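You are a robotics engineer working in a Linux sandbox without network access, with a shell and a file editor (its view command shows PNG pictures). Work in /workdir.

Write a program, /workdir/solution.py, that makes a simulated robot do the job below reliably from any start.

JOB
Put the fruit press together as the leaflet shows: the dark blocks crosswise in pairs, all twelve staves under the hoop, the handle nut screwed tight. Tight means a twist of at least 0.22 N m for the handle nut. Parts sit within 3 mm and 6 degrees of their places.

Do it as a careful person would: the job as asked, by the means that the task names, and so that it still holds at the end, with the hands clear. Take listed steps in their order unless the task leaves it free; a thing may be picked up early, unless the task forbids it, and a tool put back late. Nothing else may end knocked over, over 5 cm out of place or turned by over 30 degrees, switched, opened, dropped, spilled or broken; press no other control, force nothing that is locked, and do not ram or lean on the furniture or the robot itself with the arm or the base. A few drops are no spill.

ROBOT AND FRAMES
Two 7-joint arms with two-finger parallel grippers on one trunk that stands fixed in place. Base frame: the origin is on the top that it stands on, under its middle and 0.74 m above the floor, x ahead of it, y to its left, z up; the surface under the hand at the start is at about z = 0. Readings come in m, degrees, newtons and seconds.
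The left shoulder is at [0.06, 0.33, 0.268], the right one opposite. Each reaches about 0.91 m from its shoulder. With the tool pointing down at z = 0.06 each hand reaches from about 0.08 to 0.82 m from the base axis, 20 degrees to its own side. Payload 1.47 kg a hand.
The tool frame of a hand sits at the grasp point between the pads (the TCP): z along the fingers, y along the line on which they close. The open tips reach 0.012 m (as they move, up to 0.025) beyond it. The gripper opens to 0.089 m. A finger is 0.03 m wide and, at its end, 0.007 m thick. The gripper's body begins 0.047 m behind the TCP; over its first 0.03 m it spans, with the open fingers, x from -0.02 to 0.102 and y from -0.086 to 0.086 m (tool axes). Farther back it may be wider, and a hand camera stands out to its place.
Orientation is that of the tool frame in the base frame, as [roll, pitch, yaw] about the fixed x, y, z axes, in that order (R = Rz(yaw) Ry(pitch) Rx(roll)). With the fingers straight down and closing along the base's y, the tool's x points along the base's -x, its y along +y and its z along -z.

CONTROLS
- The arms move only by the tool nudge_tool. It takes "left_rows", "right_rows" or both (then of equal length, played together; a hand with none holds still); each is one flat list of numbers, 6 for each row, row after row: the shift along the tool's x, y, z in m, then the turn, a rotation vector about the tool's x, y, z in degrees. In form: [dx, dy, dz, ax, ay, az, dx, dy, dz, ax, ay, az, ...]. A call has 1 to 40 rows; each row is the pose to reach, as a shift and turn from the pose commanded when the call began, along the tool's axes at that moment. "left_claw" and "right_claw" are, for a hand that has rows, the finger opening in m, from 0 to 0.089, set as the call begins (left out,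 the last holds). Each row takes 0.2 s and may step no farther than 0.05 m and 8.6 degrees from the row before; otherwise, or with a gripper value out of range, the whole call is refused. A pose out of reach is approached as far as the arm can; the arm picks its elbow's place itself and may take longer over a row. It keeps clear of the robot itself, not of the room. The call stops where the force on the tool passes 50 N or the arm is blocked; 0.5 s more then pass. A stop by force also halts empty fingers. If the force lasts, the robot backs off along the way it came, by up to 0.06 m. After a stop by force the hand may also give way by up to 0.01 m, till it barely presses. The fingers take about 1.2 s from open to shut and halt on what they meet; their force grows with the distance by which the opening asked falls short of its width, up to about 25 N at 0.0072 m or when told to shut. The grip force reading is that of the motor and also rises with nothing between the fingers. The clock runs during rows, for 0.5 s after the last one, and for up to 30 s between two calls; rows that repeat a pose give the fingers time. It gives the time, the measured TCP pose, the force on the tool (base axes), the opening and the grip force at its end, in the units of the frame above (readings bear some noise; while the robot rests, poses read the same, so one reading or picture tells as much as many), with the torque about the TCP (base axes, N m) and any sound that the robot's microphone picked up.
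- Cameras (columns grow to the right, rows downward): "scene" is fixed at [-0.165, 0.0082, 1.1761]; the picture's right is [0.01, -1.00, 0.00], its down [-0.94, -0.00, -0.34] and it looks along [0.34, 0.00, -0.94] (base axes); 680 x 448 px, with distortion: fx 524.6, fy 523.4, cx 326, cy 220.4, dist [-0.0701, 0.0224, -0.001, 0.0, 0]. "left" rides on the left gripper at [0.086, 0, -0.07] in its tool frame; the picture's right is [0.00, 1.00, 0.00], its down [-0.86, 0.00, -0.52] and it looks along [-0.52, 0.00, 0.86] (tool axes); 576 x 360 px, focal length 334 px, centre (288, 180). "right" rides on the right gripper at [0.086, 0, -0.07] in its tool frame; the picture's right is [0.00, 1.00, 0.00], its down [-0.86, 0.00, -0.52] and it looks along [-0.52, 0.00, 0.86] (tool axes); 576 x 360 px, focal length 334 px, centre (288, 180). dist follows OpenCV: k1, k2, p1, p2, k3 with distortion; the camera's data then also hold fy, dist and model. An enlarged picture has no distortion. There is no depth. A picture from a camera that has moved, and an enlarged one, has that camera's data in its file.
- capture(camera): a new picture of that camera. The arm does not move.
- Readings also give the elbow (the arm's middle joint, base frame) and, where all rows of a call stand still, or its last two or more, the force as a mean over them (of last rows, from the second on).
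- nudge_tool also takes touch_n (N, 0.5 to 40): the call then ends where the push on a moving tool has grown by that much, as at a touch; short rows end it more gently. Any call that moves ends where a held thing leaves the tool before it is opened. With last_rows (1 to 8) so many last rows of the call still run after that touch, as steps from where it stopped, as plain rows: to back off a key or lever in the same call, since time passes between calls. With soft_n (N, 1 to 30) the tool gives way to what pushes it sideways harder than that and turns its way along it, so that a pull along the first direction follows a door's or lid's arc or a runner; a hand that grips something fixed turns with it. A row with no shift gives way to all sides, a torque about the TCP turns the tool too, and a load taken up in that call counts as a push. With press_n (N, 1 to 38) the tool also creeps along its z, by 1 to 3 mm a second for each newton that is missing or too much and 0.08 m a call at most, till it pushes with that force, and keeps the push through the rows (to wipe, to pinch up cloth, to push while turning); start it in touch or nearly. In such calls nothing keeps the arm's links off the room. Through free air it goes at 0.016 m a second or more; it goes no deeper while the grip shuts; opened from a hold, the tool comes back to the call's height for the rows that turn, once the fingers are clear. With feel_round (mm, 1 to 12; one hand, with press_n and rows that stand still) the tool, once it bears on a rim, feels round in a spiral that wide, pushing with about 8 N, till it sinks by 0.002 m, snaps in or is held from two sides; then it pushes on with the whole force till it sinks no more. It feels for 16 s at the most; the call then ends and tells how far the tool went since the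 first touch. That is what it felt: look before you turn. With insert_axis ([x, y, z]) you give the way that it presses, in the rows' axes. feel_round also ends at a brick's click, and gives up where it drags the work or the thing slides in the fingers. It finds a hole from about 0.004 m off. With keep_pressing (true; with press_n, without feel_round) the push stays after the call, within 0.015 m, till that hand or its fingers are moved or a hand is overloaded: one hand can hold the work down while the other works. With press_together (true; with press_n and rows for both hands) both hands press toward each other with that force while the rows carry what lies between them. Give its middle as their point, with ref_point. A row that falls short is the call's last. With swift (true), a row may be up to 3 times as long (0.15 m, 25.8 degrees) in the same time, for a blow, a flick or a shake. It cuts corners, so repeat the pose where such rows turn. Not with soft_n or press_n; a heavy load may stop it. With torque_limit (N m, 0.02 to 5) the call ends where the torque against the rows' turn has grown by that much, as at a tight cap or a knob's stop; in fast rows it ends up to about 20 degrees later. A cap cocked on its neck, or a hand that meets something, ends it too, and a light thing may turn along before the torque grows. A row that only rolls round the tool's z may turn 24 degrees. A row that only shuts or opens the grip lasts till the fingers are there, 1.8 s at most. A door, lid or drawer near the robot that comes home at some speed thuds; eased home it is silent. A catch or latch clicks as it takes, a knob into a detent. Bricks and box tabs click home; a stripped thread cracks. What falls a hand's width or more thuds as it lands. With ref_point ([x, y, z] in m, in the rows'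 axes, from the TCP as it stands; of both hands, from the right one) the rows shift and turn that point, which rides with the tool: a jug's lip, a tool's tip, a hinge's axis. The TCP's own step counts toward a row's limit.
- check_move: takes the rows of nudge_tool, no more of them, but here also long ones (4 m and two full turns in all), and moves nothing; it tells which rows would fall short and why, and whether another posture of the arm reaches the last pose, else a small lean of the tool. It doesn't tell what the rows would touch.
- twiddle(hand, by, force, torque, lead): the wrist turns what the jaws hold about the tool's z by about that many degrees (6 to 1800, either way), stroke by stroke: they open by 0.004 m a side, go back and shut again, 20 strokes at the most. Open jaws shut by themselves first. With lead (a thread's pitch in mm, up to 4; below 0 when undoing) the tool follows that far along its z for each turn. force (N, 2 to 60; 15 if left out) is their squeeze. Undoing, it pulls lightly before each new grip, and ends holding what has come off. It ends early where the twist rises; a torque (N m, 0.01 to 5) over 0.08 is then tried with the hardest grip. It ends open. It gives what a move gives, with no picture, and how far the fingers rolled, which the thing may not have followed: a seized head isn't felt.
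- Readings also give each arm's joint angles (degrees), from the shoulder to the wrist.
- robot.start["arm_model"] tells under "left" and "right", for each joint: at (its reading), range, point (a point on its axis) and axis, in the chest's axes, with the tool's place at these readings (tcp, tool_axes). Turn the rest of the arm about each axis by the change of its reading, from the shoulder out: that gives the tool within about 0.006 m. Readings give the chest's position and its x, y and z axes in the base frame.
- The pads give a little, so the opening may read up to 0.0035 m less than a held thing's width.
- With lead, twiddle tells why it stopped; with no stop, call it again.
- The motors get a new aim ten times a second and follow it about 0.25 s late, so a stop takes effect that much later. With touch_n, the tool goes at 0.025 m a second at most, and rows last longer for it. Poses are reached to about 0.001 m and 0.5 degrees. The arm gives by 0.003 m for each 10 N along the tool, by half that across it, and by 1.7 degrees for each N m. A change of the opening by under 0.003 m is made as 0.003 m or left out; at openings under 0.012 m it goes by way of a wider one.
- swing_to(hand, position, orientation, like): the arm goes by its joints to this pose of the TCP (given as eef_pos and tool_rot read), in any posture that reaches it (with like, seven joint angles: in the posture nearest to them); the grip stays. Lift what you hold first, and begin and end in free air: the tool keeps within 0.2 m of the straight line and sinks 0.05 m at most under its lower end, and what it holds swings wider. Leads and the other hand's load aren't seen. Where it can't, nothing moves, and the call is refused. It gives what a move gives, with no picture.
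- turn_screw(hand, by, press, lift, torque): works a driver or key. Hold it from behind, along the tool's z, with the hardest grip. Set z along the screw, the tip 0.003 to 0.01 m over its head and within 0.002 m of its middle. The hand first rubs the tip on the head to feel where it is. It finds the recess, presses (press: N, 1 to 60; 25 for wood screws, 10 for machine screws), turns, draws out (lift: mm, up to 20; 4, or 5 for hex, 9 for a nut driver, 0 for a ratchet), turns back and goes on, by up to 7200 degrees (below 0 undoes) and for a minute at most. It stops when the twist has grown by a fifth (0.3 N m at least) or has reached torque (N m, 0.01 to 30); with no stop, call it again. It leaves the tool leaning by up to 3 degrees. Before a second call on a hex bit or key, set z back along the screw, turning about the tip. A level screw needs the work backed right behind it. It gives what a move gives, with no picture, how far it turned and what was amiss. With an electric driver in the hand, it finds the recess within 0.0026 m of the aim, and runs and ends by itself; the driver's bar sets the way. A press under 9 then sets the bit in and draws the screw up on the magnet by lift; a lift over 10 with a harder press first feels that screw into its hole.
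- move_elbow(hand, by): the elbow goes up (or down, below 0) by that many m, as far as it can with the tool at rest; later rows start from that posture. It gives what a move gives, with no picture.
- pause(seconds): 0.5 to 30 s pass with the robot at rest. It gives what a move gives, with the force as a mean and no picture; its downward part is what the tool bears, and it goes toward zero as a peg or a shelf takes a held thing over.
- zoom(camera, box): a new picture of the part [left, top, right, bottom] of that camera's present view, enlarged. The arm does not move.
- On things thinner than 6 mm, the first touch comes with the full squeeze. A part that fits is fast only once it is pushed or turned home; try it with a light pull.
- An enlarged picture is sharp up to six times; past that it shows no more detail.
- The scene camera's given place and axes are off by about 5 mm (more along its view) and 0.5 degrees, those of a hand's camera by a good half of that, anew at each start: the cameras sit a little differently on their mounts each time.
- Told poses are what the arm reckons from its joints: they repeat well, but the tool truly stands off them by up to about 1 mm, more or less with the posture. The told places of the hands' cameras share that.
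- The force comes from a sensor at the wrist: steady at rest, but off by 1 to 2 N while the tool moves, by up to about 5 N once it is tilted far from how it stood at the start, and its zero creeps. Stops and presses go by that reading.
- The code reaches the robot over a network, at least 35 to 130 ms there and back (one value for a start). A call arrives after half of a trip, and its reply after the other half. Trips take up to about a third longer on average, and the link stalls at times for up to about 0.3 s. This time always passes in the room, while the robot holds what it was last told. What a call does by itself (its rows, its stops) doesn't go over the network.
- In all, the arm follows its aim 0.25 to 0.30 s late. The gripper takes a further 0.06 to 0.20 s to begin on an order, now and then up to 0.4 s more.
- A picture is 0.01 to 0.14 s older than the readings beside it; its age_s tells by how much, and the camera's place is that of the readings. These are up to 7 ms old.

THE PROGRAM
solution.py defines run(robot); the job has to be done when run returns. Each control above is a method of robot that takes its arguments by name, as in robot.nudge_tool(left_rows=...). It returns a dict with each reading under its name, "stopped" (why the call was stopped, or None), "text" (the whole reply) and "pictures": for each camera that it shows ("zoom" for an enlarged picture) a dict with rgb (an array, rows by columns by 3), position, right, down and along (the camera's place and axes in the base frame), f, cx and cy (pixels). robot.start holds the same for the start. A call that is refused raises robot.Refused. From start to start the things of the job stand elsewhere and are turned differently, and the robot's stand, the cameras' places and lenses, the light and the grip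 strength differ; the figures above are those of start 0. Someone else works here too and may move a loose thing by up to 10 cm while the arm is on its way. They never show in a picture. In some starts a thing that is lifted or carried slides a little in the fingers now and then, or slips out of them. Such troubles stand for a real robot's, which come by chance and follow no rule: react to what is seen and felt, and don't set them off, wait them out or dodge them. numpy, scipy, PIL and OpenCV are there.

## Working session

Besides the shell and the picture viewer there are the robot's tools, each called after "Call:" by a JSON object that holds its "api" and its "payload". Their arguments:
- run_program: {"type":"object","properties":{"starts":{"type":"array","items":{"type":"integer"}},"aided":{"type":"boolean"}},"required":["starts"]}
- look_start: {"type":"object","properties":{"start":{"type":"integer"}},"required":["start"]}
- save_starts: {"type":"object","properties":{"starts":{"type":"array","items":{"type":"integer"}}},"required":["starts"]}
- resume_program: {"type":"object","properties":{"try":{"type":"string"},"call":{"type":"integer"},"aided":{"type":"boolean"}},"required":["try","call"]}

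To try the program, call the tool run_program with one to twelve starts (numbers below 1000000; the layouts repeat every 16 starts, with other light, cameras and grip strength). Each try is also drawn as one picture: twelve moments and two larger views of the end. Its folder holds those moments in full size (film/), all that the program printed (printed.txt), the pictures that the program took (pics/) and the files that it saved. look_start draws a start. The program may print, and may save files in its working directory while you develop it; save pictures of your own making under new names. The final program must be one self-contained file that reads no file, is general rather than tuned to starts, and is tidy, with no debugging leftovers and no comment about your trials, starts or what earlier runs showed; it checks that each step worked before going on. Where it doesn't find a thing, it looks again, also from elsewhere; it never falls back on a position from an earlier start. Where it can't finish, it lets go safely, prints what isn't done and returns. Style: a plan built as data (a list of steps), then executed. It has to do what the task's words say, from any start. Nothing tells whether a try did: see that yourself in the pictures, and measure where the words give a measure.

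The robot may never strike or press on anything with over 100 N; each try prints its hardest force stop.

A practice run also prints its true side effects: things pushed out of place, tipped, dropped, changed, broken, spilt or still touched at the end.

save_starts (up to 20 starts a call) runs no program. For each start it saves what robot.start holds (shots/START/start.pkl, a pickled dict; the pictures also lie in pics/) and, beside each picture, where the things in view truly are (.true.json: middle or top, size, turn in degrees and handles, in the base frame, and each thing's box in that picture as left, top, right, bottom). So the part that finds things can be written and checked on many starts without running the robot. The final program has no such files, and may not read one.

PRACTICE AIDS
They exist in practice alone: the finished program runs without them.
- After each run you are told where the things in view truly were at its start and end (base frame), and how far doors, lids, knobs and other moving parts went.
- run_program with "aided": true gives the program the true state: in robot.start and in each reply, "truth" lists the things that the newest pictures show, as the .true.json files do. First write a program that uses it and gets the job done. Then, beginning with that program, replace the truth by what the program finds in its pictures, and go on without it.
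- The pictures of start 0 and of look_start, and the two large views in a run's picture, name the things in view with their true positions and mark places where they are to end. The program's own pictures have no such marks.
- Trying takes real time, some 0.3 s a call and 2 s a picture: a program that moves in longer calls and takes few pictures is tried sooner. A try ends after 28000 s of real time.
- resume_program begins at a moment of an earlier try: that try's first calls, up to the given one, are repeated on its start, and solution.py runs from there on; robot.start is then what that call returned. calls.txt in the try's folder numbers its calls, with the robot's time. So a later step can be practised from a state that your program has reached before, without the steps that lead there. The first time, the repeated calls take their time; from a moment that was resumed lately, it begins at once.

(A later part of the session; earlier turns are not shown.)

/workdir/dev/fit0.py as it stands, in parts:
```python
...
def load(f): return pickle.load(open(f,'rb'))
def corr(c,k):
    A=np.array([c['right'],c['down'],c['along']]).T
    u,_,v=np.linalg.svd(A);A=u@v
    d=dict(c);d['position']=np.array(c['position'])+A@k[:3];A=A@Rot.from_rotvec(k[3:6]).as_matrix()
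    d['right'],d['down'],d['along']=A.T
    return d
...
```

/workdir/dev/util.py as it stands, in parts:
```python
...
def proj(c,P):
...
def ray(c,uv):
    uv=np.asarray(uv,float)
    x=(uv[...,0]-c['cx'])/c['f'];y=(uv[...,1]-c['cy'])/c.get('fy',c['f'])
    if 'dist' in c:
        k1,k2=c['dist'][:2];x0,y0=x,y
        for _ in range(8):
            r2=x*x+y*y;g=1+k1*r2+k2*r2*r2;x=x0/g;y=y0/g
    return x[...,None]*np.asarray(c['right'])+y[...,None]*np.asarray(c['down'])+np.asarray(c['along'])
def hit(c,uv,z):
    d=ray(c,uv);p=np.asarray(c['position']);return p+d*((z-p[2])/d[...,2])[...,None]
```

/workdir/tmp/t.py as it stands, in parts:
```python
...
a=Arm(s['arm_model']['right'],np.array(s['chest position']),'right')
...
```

View /workdir/tmp/a.png

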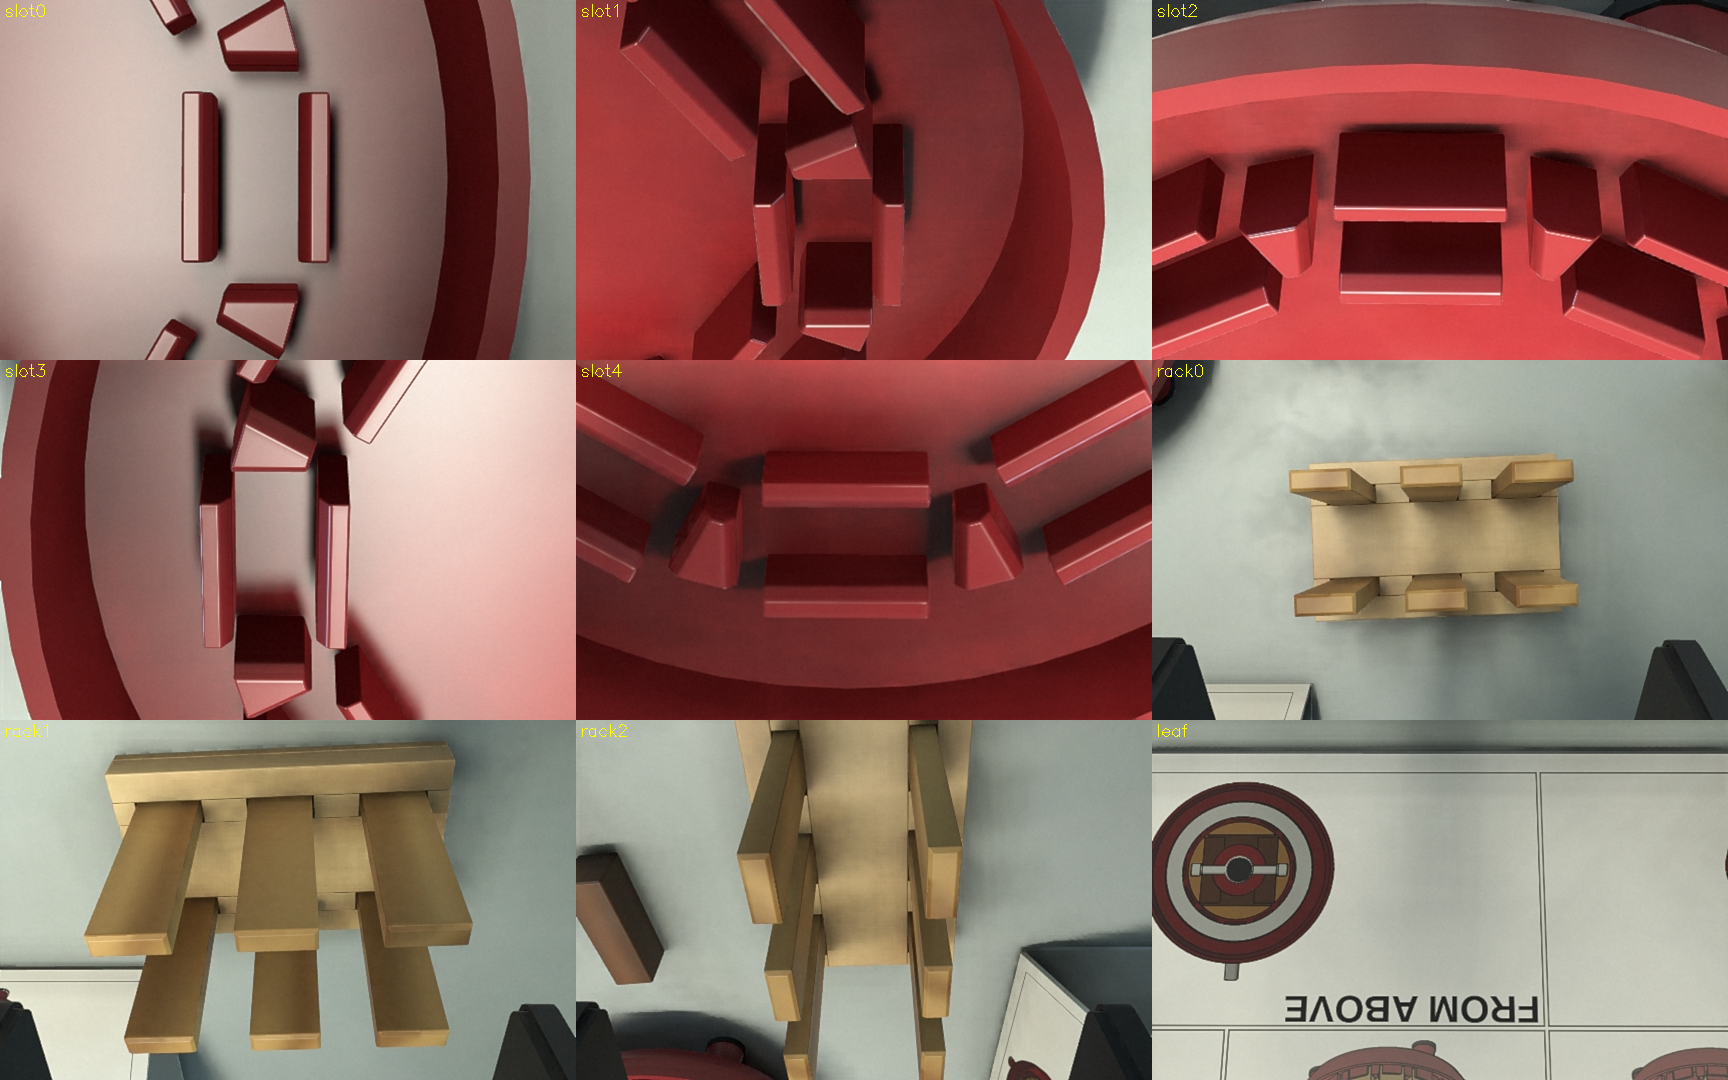

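```bash
cd /workdir; cat > dev/fit3.py <<'EOF'
from fit0 import *
x=np.load('tmp/x1.npy');D='runs/006_start1/'
c=load(D+'leaf.pkl')
im=cv2.resize(c['rgb'][85:215,20:150,::-1],None,fx=6,fy=6,interpolation=cv2.INTER_CUBIC)
im=np.clip(255*(im/255.)**.6,0,255).astype(np.uint8)
cv2.imwrite('tmp/b.png',im)
# slot geometry by triangulating hand-picked corners (montage pixel coords)
V={i:corr(load(D+f'slot{i}.pkl'),x[6:12]) for i in range(5)}
def tri(obs):
    A=np.zeros((3,3));b=np.zeros(3)
    for i,uv in obs:
        d=ray(V[i],np.array(uv,float));d/=np.linalg.norm(d);M=np.eye(3)-np.outer(d,d);A+=M;b+=M@V[i]['position']
    p=np.linalg.solve(A,b)
    return ((p-[x[31],x[32],0])*1000).round(1),[np.round(proj(V[i],p)-uv,1).tolist() for i,uv in obs]
print('outer rib top outer corner -x',tri([(0,(329,93)),(1,(903-576,206)),(2,(1335-1152,209)),(3,(204,647-360))]))
print('outer rib top outer corner +x',tri([(0,(329,261)),(1,(901-576,305)),(2,(1506-1152,208)),(3,(201,505-360))]))
print('inner rib top inner corner -x',tri([(0,(183,93)),(1,(754-576,206)),(3,(346,648-360))]))
print('outer rib foot outer -x',tri([(1,(903-576,124)),(2,(1339-1152,132))]))
for z in (.039,.036,.025):
  print(z,[((hit(V[0],np.array(uv,float),z)-[x[31],x[32],0])*1000).round(1).tolist() for uv in [(183,177),(199,177),(214,177),(219,177),(298,177),(312,177),(329,177),(260,71),(260,284),(260,53),(260,302),(445,177),(497,177),(529,177)]])
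EOF
python3 dev/fit3.py
```

```text
outer rib top outer corner -x (array([-11. ,  76.3,  44.2]), [[-0.5, 0.5], [0.0, -0.0], [1.0, -1.2], [0.3, 1.7]])
outer rib top outer corner +x (array([10.9, 76.3, 44.1]), [[-0.6, 0.5], [-0.1, -0.8], [0.8, 0.2], [-0.9, 0.9]])
inner rib top inner corner -x (array([-10.9,  57.3,  44. ]), [[-0.4, 0.7], [0.0, -0.4], [-0.3, 0.6]])
outer rib foot outer -x (array([-11.3,  76.5,  30.3]), [[0.3, -0.3], [0.2, 0.3]])
0.039 [[-0.0, 57.0, 39.0], [-0.1, 59.1, 39.0], [-0.1, 61.1, 39.0], [-0.1, 61.8, 39.0], [-0.1, 72.3, 39.0], [-0.1, 74.2, 39.0], [-0.1, 76.5, 39.0], [-14.2, 67.2, 39.0], [14.2, 67.3, 39.0], [-16.6, 67.2, 39.0], [16.6, 67.3, 39.0], [-0.2, 92.0, 39.0], [-0.2, 98.9, 39.0], [-0.2, 103.2, 39.0]]
0.036 [[-0.0, 56.8, 36.0], [-0.1, 59.0, 36.0], [-0.1, 61.0, 36.0], [-0.1, 61.7, 36.0], [-0.1, 72.4, 36.0], [-0.1, 74.3, 36.0], [-0.1, 76.6, 36.0], [-14.4, 67.2, 36.0], [14.4, 67.3, 36.0], [-16.9, 67.2, 36.0], [16.8, 67.3, 36.0], [-0.2, 92.2, 36.0], [-0.2, 99.3, 36.0], [-0.2, 103.6, 36.0]]
0.025 [[-0.0, 56.0, 25.0], [-0.1, 58.3, 25.0], [-0.1, 60.4, 25.0], [-0.1, 61.2, 25.0], [-0.1, 72.4, 25.0], [-0.1, 74.4, 25.0], [-0.1, 76.8, 25.0], [-15.2, 66.9, 25.0], [15.1, 67.0, 25.0], [-17.7, 66.9, 25.0], [17.7, 67.1, 25.0], [-0.2, 93.3, 25.0], [-0.2, 100.7, 25.0], [-0.2, 105.2, 25.0]]
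```

View /workdir/tmp/b.png

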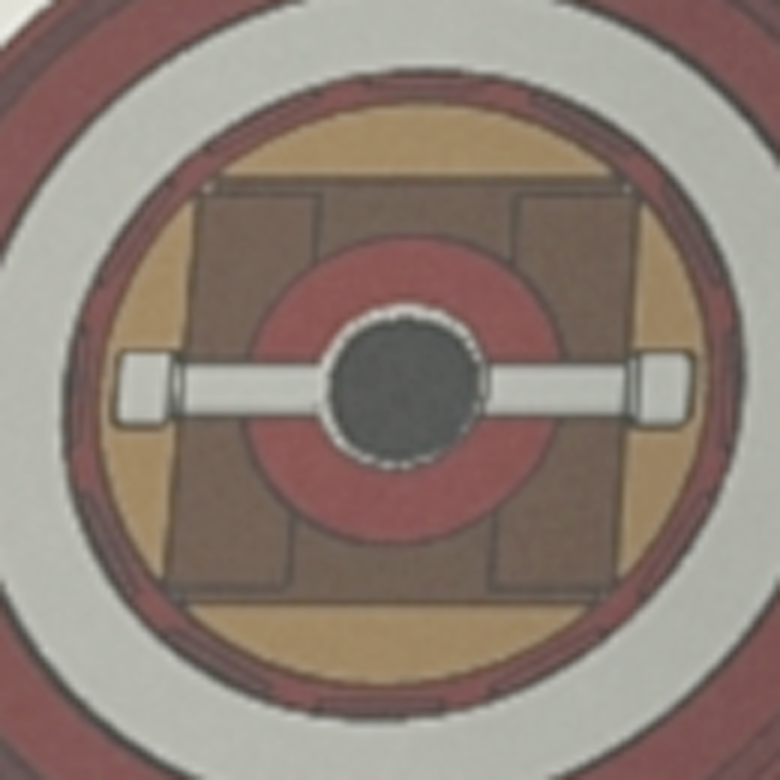

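```bash
cd /workdir; cat > dev/fit4.py <<'EOF'
from fit0 import *
x=np.load('tmp/x1.npy');D='runs/005_start1/'
def toolT(c,h):
    s=c['state'];return np.array(s[h+'_eef_pos']),Rot.from_euler('xyz',s[h+'_tool_rot'],degrees=True).as_matrix()
def plane(c,uv,p,R,ax,val):
    o=R.T@(c['position']-p);d=ray(c,np.array(uv,float))@R
    return ((o+d*((val-o[ax])/d[...,ax])[...,None])*1000).round(1)
g={i:corr(load(D+f'g{i}.pkl'),x[:6]) for i in range(5)}
p,R=toolT(g[0],'left')
print('side y=0',plane(g[0],[(213,160),(312,160),(187,358),(329,358),(151,233),(151,300),(197,233),(394,230),(437,203),(461,238),(420,262),(328,300),(328,316)],p,R,1,0).tolist())
print('side y=-.045',plane(g[0],[(213,160),(312,160),(187,358),(329,358),(222,34),(287,34),(233,60),(273,60)],p,R,1,-.045).tolist())
for i,pts in ((1,[(753-576,66),(741-576,66),(914-576,66),(927-576,66),(938-576,86),(944-576,143),(991-576,208),(928-576,165),(930-576,245)]),(2,[(238,43),(226,43),(279,43),(291,43),(303,64),(308,120),(370,163),(352,195)]),(3,[(826-576,43),(844-576,43),(935-576,161)]),(4,[(214,47),(303,47),(335,123),(391,178)])):
    p,R=toolT(g[i],'left');print(i,g[i]['state']['left_opening'],plane(g[i],pts,p,R,0,0.012).tolist())
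ims=[]
for n in('f10','f22','f50','panL0'):
    c=corr(load(D+n+'.pkl'),x[6:12]);print(n,c['state']['left_opening'])
for n in('f10','f50'):
    c=corr(load(D+n+'.pkl'),x[6:12])
    im=cv2.resize(c['rgb'][200:360,170:410,::-1],None,fx=3,fy=3,interpolation=cv2.INTER_CUBIC);ims.append(np.clip(255*(im/255.)**.5,0,255).astype(np.uint8))
cv2.imwrite('tmp/a.png',np.hstack(ims))
D='runs/006_start1/'
V={i:corr(load(D+f'rack{i}.pkl'),x[6:12]) for i in range(3)}
Rr=Rot.from_euler('z',2,degrees=True).as_matrix();o=np.array([.495,.176,0])
def tri(obs):
    A=np.zeros((3,3));b=np.zeros(3)
    for i,uv in obs:
        d=ray(V[i],np.array(uv,float));d/=np.linalg.norm(d);M=np.eye(3)-np.outer(d,d);A+=M;b+=M@V[i]['position']
    p=np.linalg.solve(A,b)
    return (Rr.T@(p-o)*1000).round(1),[np.round(proj(V[i],p)-uv,1).tolist() for i,uv in obs]
print('rack corner',tri([(0,(1310-1152,464-360)),(1,(106,775-720))]),tri([(0,(1556-1152,455-360)),(1,(455,760-720))]))
print('stave top',tri([(0,(1401-1152,466-360)),(1,(235,936-720))]))
print((((hit(V[0],np.array([(1316-1152,621-360),(1562-1152,611-360)],float),.02)-o)@Rr)*1000).round(1))
# leaflet
for i in (1,12,13):
  c=pickle.load(open(f'shots/{i}/start.pkl','rb'))['pictures']['scene']
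c=pickle.load(open(f'shots/12/start.pkl','rb'))['pictures']['scene']
b=hit(c,np.array([(227,160),(418,121)],float),0);print('foot',b,np.linalg.norm(b[0]-b[1]))
for z in(.22,.24,.26):
    t=hit(c,np.array([(191,25)],float),z);print(z,t,np.linalg.norm(t-b[0]))
c=pickle.load(open(f'shots/5/start.pkl','rb'))['pictures']['scene']
b=hit(c,np.array([(909-680,279),(986-680,219)],float),0);print('foot',b,np.linalg.norm(b[0]-b[1]))
for z in(.22,.24,.26):
    t=hit(c,np.array([(844-680,162),(938-680,127)],float),z);print(z,t,np.linalg.norm(t-b,axis=1))
print('pole',[ (z,hit(c,np.array(uv,float),z)) for uv,z in (((1186-680,300),0),)])
for uv in ((1186-680,270),(1152-680,250),(1242-680,255),(1205-680,240),(1290-680,5)):
    d=ray(c,np.array(uv,float));print(uv,c['position']+d*(-c['position'][1]/d[1]))
EOF
python3 dev/fit4.py
```

```text
side y=0 [[-26.8, 0.0, -40.4], [29.8, 0.0, -40.3], [-37.7, 0.0, -148.9], [38.4, 0.0, -148.5], [-60.3, 0.0, -82.1], [-58.5, 0.0, -118.7], [-34.6, 0.0, -82.1], [75.2, 0.0, -80.1], [99.7, 0.0, -64.9], [112.1, 0.0, -84.4], [88.9, 0.0, -97.6], [38.1, -0.0, -118.3], [38.0, 0.0, -126.7]]
side y=-.045 [[-19.8, -45.0, -50.1], [28.1, -45.0, -50.1], [-29.1, -45.0, -142.2], [35.4, -45.0, -141.9], [-17.1, -45.0, 15.0], [15.8, -45.0, 15.0], [-11.2, -45.0, 1.1], [8.8, -45.0, 1.1]]
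1 0.0887 [[12.0, -46.5, 11.2], [12.0, -53.3, 11.2], [12.0, 44.7, 11.4], [12.0, 52.0, 11.4], [12.0, 58.0, -0.5], [12.0, 60.7, -33.4], [12.0, 85.2, -69.4], [12.0, 51.6, -45.8], [12.0, 52.0, -89.3]]
2 0.0225 [[12.0, -12.2, 25.0], [12.0, -19.1, 25.0], [12.0, 11.2, 25.0], [12.0, 18.0, 25.0], [12.0, 24.9, 12.4], [12.0, 27.5, -20.5], [12.0, 61.4, -44.9], [12.0, 51.2, -62.6]]
3 0.0088 [[12.0, -5.3, 25.0], [12.0, 4.9, 25.0], [12.0, 55.4, -43.7]]
4 0.05 [[12.0, -25.9, 22.6], [12.0, 24.9, 22.6], [12.0, 42.5, -22.2], [12.0, 72.6, -53.2]]
f10 0.0088
f22 0.0225
f50 0.05
panL0 0.0887
rack corner (array([-47. , -75.5,  18.5]), [[-0.1, -0.0], [0.1, 0.0]]) (array([-47.9,  75.8,  17.5]), [[0.1, -0.0], [-0.2, 0.0]])
stave top (array([-32.3, -13.7, 106.9]), [[-0.0, -0.0], [0.0, -0.0]])
[[ 49.2 -74.7  20. ]
 [ 47.9  76.   20. ]]
foot [[ 0.5437  0.27    0.    ]
 [ 0.5338 -0.1648  0.    ]] 0.4349317010289443
0.22 [[0.737  0.2705 0.22  ]] 0.2928223926245526
0.24 [[0.7198 0.269  0.24  ]] 0.2976575772722269
0.26 [[0.7026 0.2675 0.26  ]] 0.3047134529712742
foot [[ 0.5767  0.1882  0.    ]
 [ 0.5809 -0.2398  0.    ]] 0.42799229912425746
0.22 [[ 0.8304  0.0629  0.22  ]
 [ 0.8288 -0.4147  0.22  ]] [0.3584 0.3748]
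0.24 [[ 0.7803  0.1245  0.24  ]
 [ 0.7789 -0.3273  0.24  ]] [0.3211 0.3232]
0.26 [[ 0.7303  0.1862  0.26  ]
 [ 0.7289 -0.2399  0.26  ]] [0.302  0.2992]
pole [(0, array([-0.0207,  0.0458,  0.    ]))]
(506, 270) [-0.0098  0.      0.0488]
(472, 250) [0.067  0.     0.0834]
(562, 255) [-0.1185  0.      0.103 ]
(525, 240) [-0.041   0.      0.1245]
(610, 5) [-0.1379  0.      0.5964]
```

View /workdir/tmp/a.png

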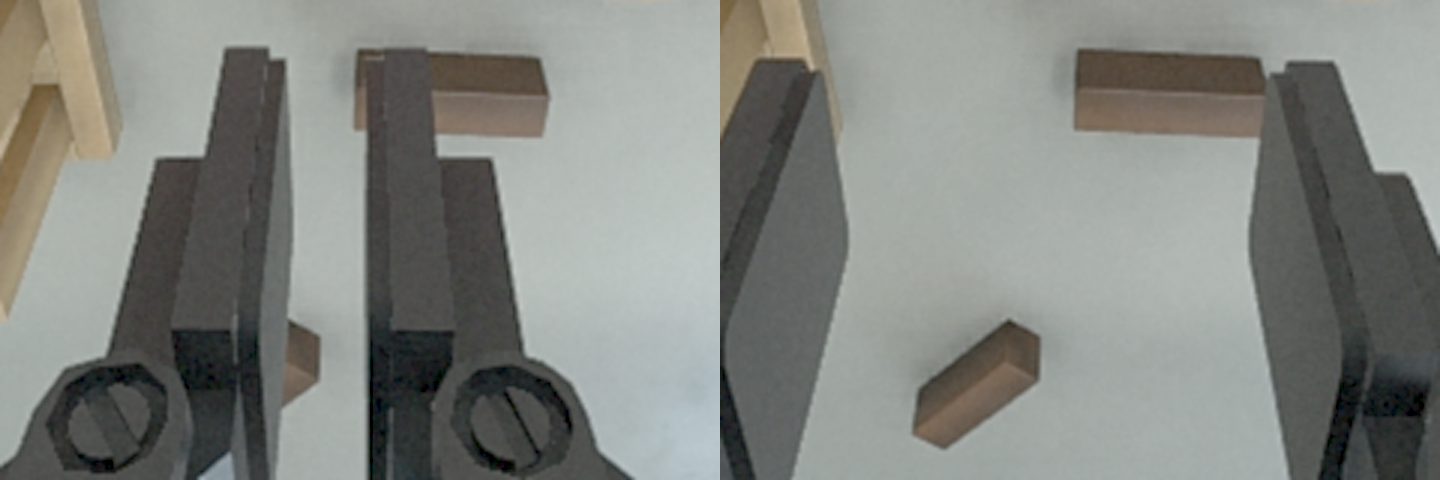

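Call:
{"api": "save_starts", "payload": {"starts": [16,17,18,19,20,21,22,23,24,25,26,27,28,29,30,31,36,42,52,58]}}

```text
shots/16: start.pkl, pics/000_scene.true.json, pics/000_right.true.json, pics/000_left.true.json
shots/17: start.pkl, pics/000_scene.true.json, pics/000_right.true.json, pics/000_left.true.json
shots/18: start.pkl, pics/000_scene.true.json, pics/000_right.true.json, pics/000_left.true.json
shots/19: start.pkl, pics/000_scene.true.json, pics/000_right.true.json, pics/000_left.true.json
shots/20: start.pkl, pics/000_scene.true.json, pics/000_right.true.json, pics/000_left.true.json
shots/21: start.pkl, pics/000_scene.true.json, pics/000_right.true.json, pics/000_left.true.json
shots/22: start.pkl, pics/000_scene.true.json, pics/000_right.true.json, pics/000_left.true.json
shots/23: start.pkl, pics/000_scene.true.json, pics/000_right.true.json, pics/000_left.true.json
shots/24: start.pkl, pics/000_scene.true.json, pics/000_right.true.json, pics/000_left.true.json
shots/25: start.pkl, pics/000_scene.true.json, pics/000_right.true.json, pics/000_left.true.json
shots/26: start.pkl, pics/000_scene.true.json, pics/000_right.true.json, pics/000_left.true.json
shots/27: start.pkl, pics/000_scene.true.json, pics/000_right.true.json, pics/000_left.true.json
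shots/28: start.pkl, pics/000_scene.true.json, pics/000_right.true.json, pics/000_left.true.json
shots/29: start.pkl, pics/000_scene.true.json, pics/000_right.true.json, pics/000_left.true.json
shots/30: start.pkl, pics/000_scene.true.json, pics/000_right.true.json, pics/000_left.true.json
shots/31: start.pkl, pics/000_scene.true.json, pics/000_right.true.json, pics/000_left.true.json
shots/36: start.pkl, pics/000_scene.true.json, pics/000_right.true.json, pics/000_left.true.json
shots/42: start.pkl, pics/000_scene.true.json, pics/000_right.true.json, pics/000_left.true.json
shots/52: start.pkl, pics/000_scene.true.json, pics/000_right.true.json, pics/000_left.true.json
shots/58: start.pkl, pics/000_scene.true.json, pics/000_right.true.json, pics/000_left.true.json
```

```bash
cd /workdir; python3 -c "
import cv2, numpy as np
ims=[cv2.resize(cv2.imread(f'shots/{i}/pics/000_right.png'),(384,240),interpolation=cv2.INTER_AREA) for i in range(16,32)]
cv2.imwrite('tmp/a.png', np.vstack([np.hstack(ims[4*k:4*k+4]) for k in range(4)]))
import pickle
for i in (1,17,4,20,36):
    s=pickle.load(open(f'shots/{i}/start.pkl','rb'));print(i,s['right_eef_pos'],s['right_joint angles'],s['pictures']['scene']['position'])
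"
```

```text
1 [0.373, -0.2742, 0.3195] [71.4, -47.2, -40.7, 128.9, -28.7, 90.4, -139.1] [-0.0421 -0.0294  1.1641]
17 [0.3297, -0.2106, 0.3609] [61.9, -40.0, -24.6, 125.6, -15.5, 91.8, -137.9] [0.0785 0.7751 0.7575]
4 [0.4611, -0.0402, 0.3628] [24.6, 3.9, 11.8, 90.4, -0.8, 85.9, -143.5] [-0.1141 -0.3034  1.0323]
20 [0.3863, -0.0647, 0.3208] [37.4, -11.4, 1.6, 113.8, 0.3, 77.6, -141.2] [-0.1043  0.057   1.1365]
36 [0.3873, -0.0576, 0.3575] [35.9, -10.0, 3.4, 106.3, 0.8, 83.7, -140.7] [0.0951 1.0737 0.413 ]
```

View /workdir/tmp/a.png

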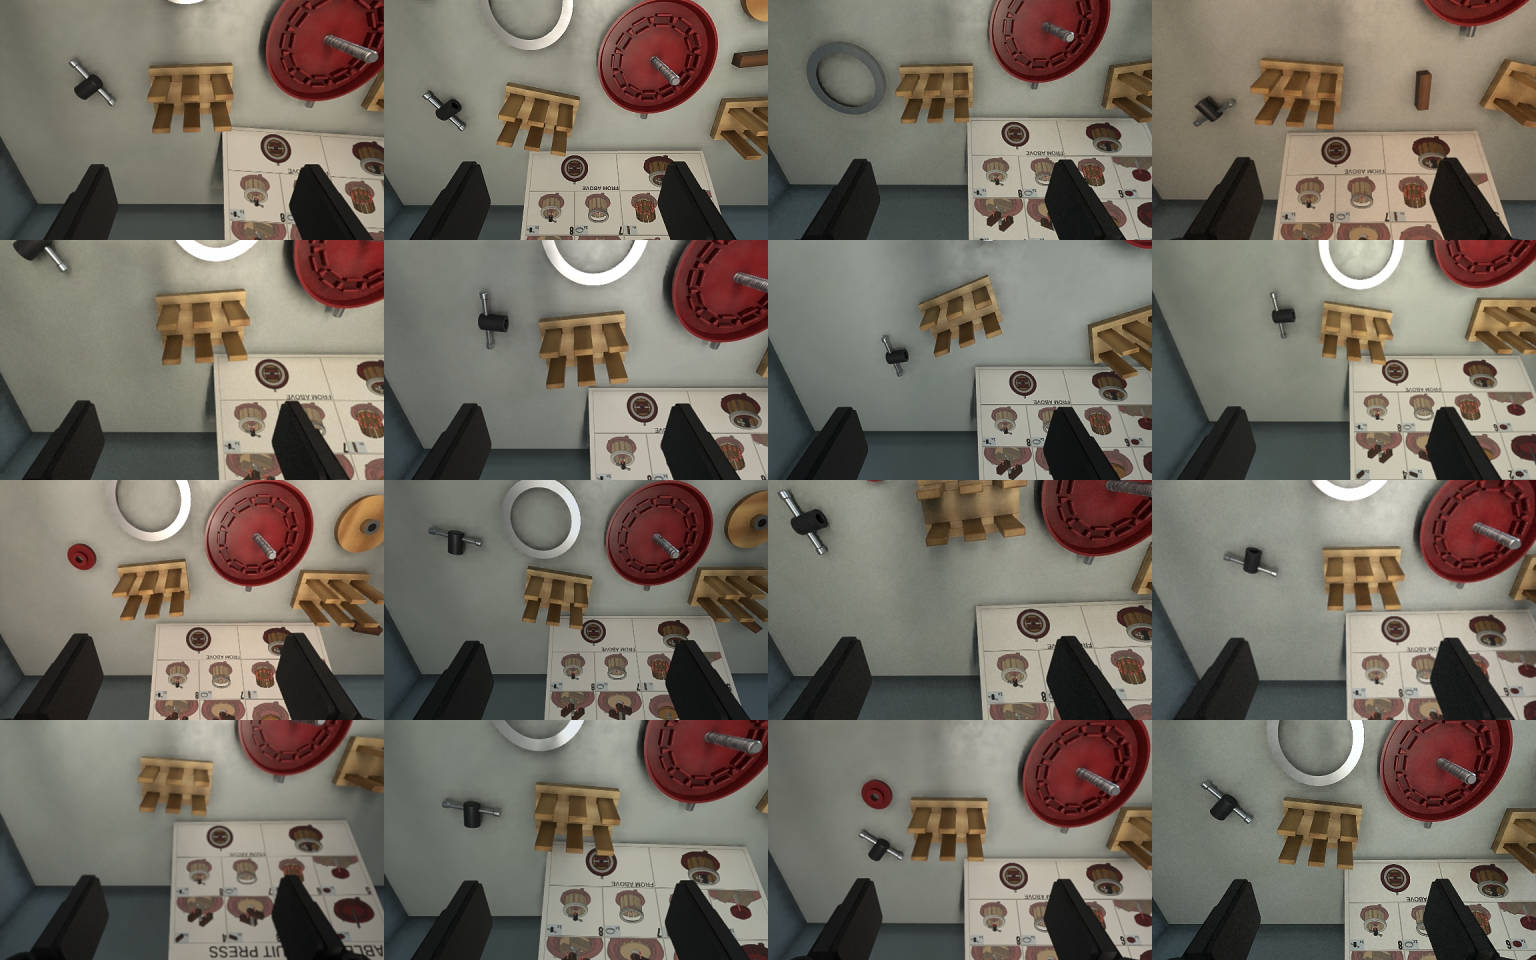

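```bash
cd /workdir; ls -la . dev runs tmp; cat dev/base0.py dev/kin0.py dev/x1.py
```

```text
.:
total 44
drwxr-xr-x  8 agent agent 4096 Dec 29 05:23 .
drwxr-xr-x 22 root  root  4096 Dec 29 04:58 ..
drwxr-xr-x  2 agent agent 4096 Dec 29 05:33 dev
drwxr-xr-x  2 agent agent 4096 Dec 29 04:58 pics
drwxr-xr-x  7 agent agent 4096 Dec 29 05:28 runs
drwxr-xr-x 38 agent agent 4096 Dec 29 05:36 shots
-rw-r--r--  1 agent agent 8419 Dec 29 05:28 solution.py
drwxr-xr-x  3 agent agent 4096 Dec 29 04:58 start0
drwxr-xr-x  2 agent agent 4096 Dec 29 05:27 tmp

dev:
total 60
drwxr-xr-x 2 agent agent 4096 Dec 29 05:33 .
drwxr-xr-x 8 agent agent 4096 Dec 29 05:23 ..
-rw-r--r-- 1 agent agent 2670 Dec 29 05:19 base0.py
-rw-r--r-- 1 agent agent 2735 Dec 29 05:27 fit0.py
-rw-r--r-- 1 agent agent 1431 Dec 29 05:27 fit1.py
-rw-r--r-- 1 agent agent  224 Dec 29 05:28 fit2.py
-rw-r--r-- 1 agent agent 1373 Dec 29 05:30 fit3.py
-rw-r--r-- 1 agent agent 3184 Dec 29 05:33 fit4.py
-rw-r--r-- 1 agent agent  996 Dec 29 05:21 k0.py
-rw-r--r-- 1 agent agent 1781 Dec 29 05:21 k1.py
-rw-r--r-- 1 agent agent 1158 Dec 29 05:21 k2.py
-rw-r--r-- 1 agent agent 3353 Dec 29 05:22 kin0.py
-rw-r--r-- 1 agent agent  569 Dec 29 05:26 mont.py
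-rw-r--r-- 1 agent agent 1287 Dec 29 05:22 util.py
-rw-r--r-- 1 agent agent 1686 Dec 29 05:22 x1.py

runs:
total 28
drwxr-xr-x 7 agent agent 4096 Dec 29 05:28 .
drwxr-xr-x 8 agent agent 4096 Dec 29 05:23 ..
drwxr-xr-x 3 agent agent 4096 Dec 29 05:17 002_start1
drwxr-xr-x 4 agent agent 4096 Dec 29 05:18 003_start12
drwxr-xr-x 4 agent agent 4096 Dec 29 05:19 004_start12
drwxr-xr-x 4 agent agent 4096 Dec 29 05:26 005_start1
drwxr-xr-x 4 agent agent 4096 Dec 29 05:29 006_start1

tmp:
total 8780
drwxr-xr-x 2 agent agent    4096 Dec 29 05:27 .
drwxr-xr-x 8 agent agent    4096 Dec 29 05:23 ..
-rw-r--r-- 1 agent agent 2178233 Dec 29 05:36 a.png
-rw-r--r-- 1 agent agent  522904 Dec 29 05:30 b.png
-rw-r--r-- 1 agent agent 1394760 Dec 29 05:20 m0.png
-rw-r--r-- 1 agent agent 1351120 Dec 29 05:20 m1.png
-rw-r--r-- 1 agent agent 1779348 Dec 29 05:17 m2.png
-rw-r--r-- 1 agent agent 1733111 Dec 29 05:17 m3.png
-rw-r--r-- 1 agent agent    6886 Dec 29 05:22 t.py
-rw-r--r-- 1 agent agent     432 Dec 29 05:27 x1.npy
import numpy as np, cv2, pickle, json, time
from scipy.spatial.transform import Rotation as Rot
CAM_P=np.array([0.086,0,-0.07])
def rpy2R(r): return Rot.from_euler('xyz',r,degrees=True).as_matrix()
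def R2rpy(R): return Rot.from_matrix(R).as_euler('xyz',degrees=True)
def Rz(a): return Rot.from_euler('z',a,degrees=True).as_matrix()
def Ry(a): return Rot.from_euler('y',a,degrees=True).as_matrix()
def Rx(a): return Rot.from_euler('x',a,degrees=True).as_matrix()
DOWN=np.diag([-1.,1,-1])
CA=31.05
class X:
    def __init__(s,robot):
        s.r=robot; s.last=robot.start; s.log=[]
    def pose(s,h): return np.array(s.last[h+'_eef_pos']), rpy2R(s.last[h+'_tool_rot'])
    def call(s,name,**k):
        t=time.time()
        r=getattr(s.r,name)(**k)
        if 'left_eef_pos' in r: s.last=r
        return r
    def rows(s,h,p,R,step=0.04,ang=7,n=None):
        p0,R0=s.pose(h)
        d=R0.T@(np.array(p)-p0); w=Rot.from_matrix(R0.T@R).as_rotvec(degrees=True)
        n=n or max(1,int(np.ceil(max(np.linalg.norm(d)/step,np.linalg.norm(w)/ang))))
        return [float(v) for i in range(1,n+1) for v in list(d*i/n)+list(w*i/n)]
    def move(s,h,p,R,step=0.04,ang=7,claw=None,hold=0,**k):
        rows=s.rows(h,p,R,step,ang)
        rows+=rows[-6:]*hold
        while len(rows)>240:
            s.call('nudge_tool',**{h+'_rows':rows[:240]},**k)
            rows=s.rows(h,p,R,step,ang)
        if claw is not None: k[h+'_claw']=claw
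        r=s.call('nudge_tool',**{h+'_rows':rows},**k)
        e=np.array(r[h+'_eef_pos'])-p
        print('move',h,np.round(p,4),'err',np.round(e*1000,1),'stop',r['stopped'],'F',r[h+'_contact_force'],'q',r[h+'_joint angles'],list(r.get('pictures',{})),'t',r['clock'])
        return r
    def claw(s,h,w,n=1,**k):
        r=s.call('nudge_tool',**{h+'_rows':[0.]*6*n,h+'_claw':w},**k)
        print('claw',h,w,r[h+'_opening'],r[h+'_grasp_force'],r['clock'])
        return r
    def view(s,h,target,dist,az,el):
        """camera looks at target, heading az, el degrees below the horizon"""
        R=Rz(az)@Ry((el-(90-CA)))@DOWN
        along=R@np.array([-np.sin(np.radians(CA)),0,np.cos(np.radians(CA))])
        c=np.array(target)-dist*along
        return s.move(h,c-R@CAM_P,R)
    def snap(s,name,cam,box=None):
        r=s.call('capture',camera=cam) if box is None else s.call('zoom',camera=cam,box=box)
        p=r['pictures'][cam if box is None else 'zoom']
        cv2.imwrite(name+'.png',p['rgb'][:,:,::-1])
        d={k:v for k,v in p.items()}
        d['state']={k:v for k,v in s.last.items() if k not in('pictures',)}
        d['truth']=r.get('truth'); d['cam']=cam
        pickle.dump(d,open(name+'.pkl','wb'))
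        return p
LINKS=[(0,(0,0,-.268),(0,0,0),.052),(1,(0,0,0),(0,.08,0),.05),
(2,(0,.085,0),(0,.085,.11),.045),(2,(0,.08,.11),(0,0,.11),.052),(2,(0,0,.11),(0,0,.2),.05),
(3,(0,0,.2),(.0525,0.015,.293),.052),(3,(.0525,0.015,.293),(.0525,-.075,.293),.047),
(4,(.0525,-.08,.293),(-.025,-.08,.375),.045),(4,(-.025,-.075,.375),(-.025,0,.375),.047),(4,(-.025,0,.375),(-.025,0,.5),.045),
(5,(-.025,0,.5),(-.025,-.065,.59),.035),(5,(-.025,-.06,.6355),(-.025,0.01,.6355),.043),
(6,(-.025,0,.6355),(-.101,0,.62),.046),(6,(-.101,0,.61),(-.101,0,.72),.044)]
def rodr(a,ang):
    K=np.array([[0,-a[2],a[1]],[a[2],0,-a[0]],[-a[1],a[0],0]])
    s=np.sin(ang)[:,None,None];c=np.cos(ang)[:,None,None]
    return np.eye(3)+s*K+(1-c)*(K@K)
class Arm:
    def __init__(s,m,chest,hand):
        s.hand=hand
        s.at=np.array(m['at']);s.lim=np.array(m['range'])
        s.A=np.array(m['axis']);s.A/=np.linalg.norm(s.A,axis=1)[:,None]
        s.P=np.array(m['point'])+chest;s.tcp=np.array(m['tcp'])+chest
        u,_,v=np.linalg.svd(np.array(m['tool_axes']).T);s.Rt=u@v
        Rs,ts=s.chain(np.zeros((1,7)));sg=np.array([1,-1 if hand=='left' else 1,1])
        L=[];C=[];r=[]
        for l,a,b,rad in LINKS:
            a=np.array(a)*sg+s.P[0];b=np.array(b)*sg+s.P[0]
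            for k in np.linspace(0,1,int(np.linalg.norm(a-b)/.04)+2):
                L.append(l);C.append(Rs[0,l].T@(a*k+b*(1-k)-ts[0,l]));r.append(rad)
        s.L=np.array(L);s.C=np.array(C);s.r=np.array(r)
    def chain(s,q):
        n=len(q);R=np.tile(np.eye(3),(n,1,1));t=np.zeros((n,3));Rs=[R];ts=[t]
        for i in range(7):
            Ri=rodr(s.A[i],np.radians(q[:,i]-s.at[i]))
            t=t+np.einsum('nij,nj->ni',R,s.P[i]-Ri@s.P[i]);R=R@Ri;Rs.append(R);ts.append(t)
        return np.stack(Rs,1),np.stack(ts,1)
    def fk(s,q):
        Rs,ts=s.chain(q);p=Rs[:,7]@s.tcp+ts[:,7];R=Rs[:,7]@s.Rt
        A=np.einsum('nkij,kj->nki',Rs[:,:7],s.A);P=np.einsum('nkij,kj->nki',Rs[:,:7],s.P)+ts[:,:7]
        J=np.concatenate([np.cross(A,p[:,None]-P),A*.3],2).transpose(0,2,1)
        return p,R,J
    def balls(s,q):
        Rs,ts=s.chain(q)
        return np.einsum('nkij,kj->nki',Rs[:,s.L],s.C)+ts[:,s.L]
    def ik(s,p,R,q,it=40,fix=None):
        q=np.array(q,float)
        for _ in range(it):
            pp,RR,J=s.fk(q)
            e=np.concatenate([p-pp,.3*Rot.from_matrix(R@RR.transpose(0,2,1)).as_rotvec()],1)
            if fix is not None: J[:,:,fix]=0
            d=np.einsum('nji,nj->ni',J,np.linalg.solve(J@J.transpose(0,2,1)+1e-4*np.eye(6),e[...,None])[...,0])
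            d*=np.minimum(1,.5/np.maximum(np.abs(d).max(1),1e-9))[:,None]
            q+=np.degrees(d); q=(q+180)%360-180; q[:,3]=(q[:,3]+90)%360-90
        ok=(np.linalg.norm(e,axis=1)<3e-4)&(q>s.lim[:,0]+3).all(1)&(q<s.lim[:,1]-3).all(1)
        return q,ok
    def postures(s,p,R):
        sg=-1 if s.hand=='left' else 1
        az=sg*np.degrees(np.arctan2(p[1]-s.P[0][1],p[0]-s.P[0][0]))
        seeds=[[az-q3,q2,q3,110,0,80,0] for q3 in np.arange(-170,171,10) for q2 in(-30,20)]
        q,ok=s.ik(p,R,seeds,fix=2)
        return q[ok]
    def swivel(s,q):
        Rs,ts=s.chain(np.array([q],float));P=np.einsum('kij,kj->ki',Rs[0,:7],s.P)+ts[0,:7]
        n=P[5]-P[0];n/=np.linalg.norm(n);e=P[3]-P[0];e-=n*(e@n);u=np.array([0,0,1.])-n*n[2]
        return np.degrees(np.arctan2(np.cross(u,e)@n,u@e))*(1 if s.hand=='right' else -1)
class Y(X):
    def __init__(s,robot):
        X.__init__(s,robot)
        s.arm={h:Arm(robot.start['arm_model'][h],np.array(robot.start['chest position']),h) for h in('left','right')}
    def q(s,h): return np.array(s.last[h+'_joint angles'])
    def swing(s,h,p,R,sw=0,wall=-0.62):
        a=s.arm[h];Q=a.postures(np.array(p,float),R)
        if not len(Q): print('NO IK',p); return False
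        B=a.balls(Q);q0=s.q(h)
        c=np.array([abs(a.swivel(q)-sw) for q in Q])+.15*np.abs(Q-q0)[:,:6].sum(1)+3000*np.maximum(0,wall-(B[:,:,1]-a.r).min(1))+.5*np.maximum(0,np.abs(Q[:,2])-90)+200*(Q[:,5]<0)
        q=Q[np.argmin(c)]
        try: r=s.call('swing_to',hand=h,position=[float(v) for v in p],orientation=[float(v) for v in R2rpy(R)],like=[float(v) for v in q])
        except s.r.Refused as e: print('REFUSED',e); return False
        print('swing',h,np.round(p,3),'err',np.round((np.array(r[h+'_eef_pos'])-p)*1000,1),'want',np.round(q),'got',r[h+'_joint angles'],'sw',round(a.swivel(s.q(h))),r['stopped'],r['clock'])
        return True
    def vpose(s,target,dist,az,el):
        R=Rz(az)@Ry((el-(90-CA)))@DOWN
        along=R@np.array([-np.sin(np.radians(CA)),0,np.cos(np.radians(CA))])
        return np.array(target)-dist*along-R@CAM_P,R
    def look(s,h,name,target,dist,az,el,size):
        p,R=s.vpose(target,dist,az,el)
        p0,R0=s.pose(h)
        if p0[2]<0.2: s.move(h,[p0[0],p0[1],0.22],R0)
        up=np.array([p[0],p[1],max(p[2],0.22)])
        if not s.swing(h,up,R): return
        s.move(h,p,R,hold=1)
        print('  sw',round(s.arm[h].swivel(s.q(h))))
        w=333.5*size/dist/2
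        s.snap(name,h,[288-1.6*w,180-w,288+1.6*w,180+w] if w<175 else None)
```

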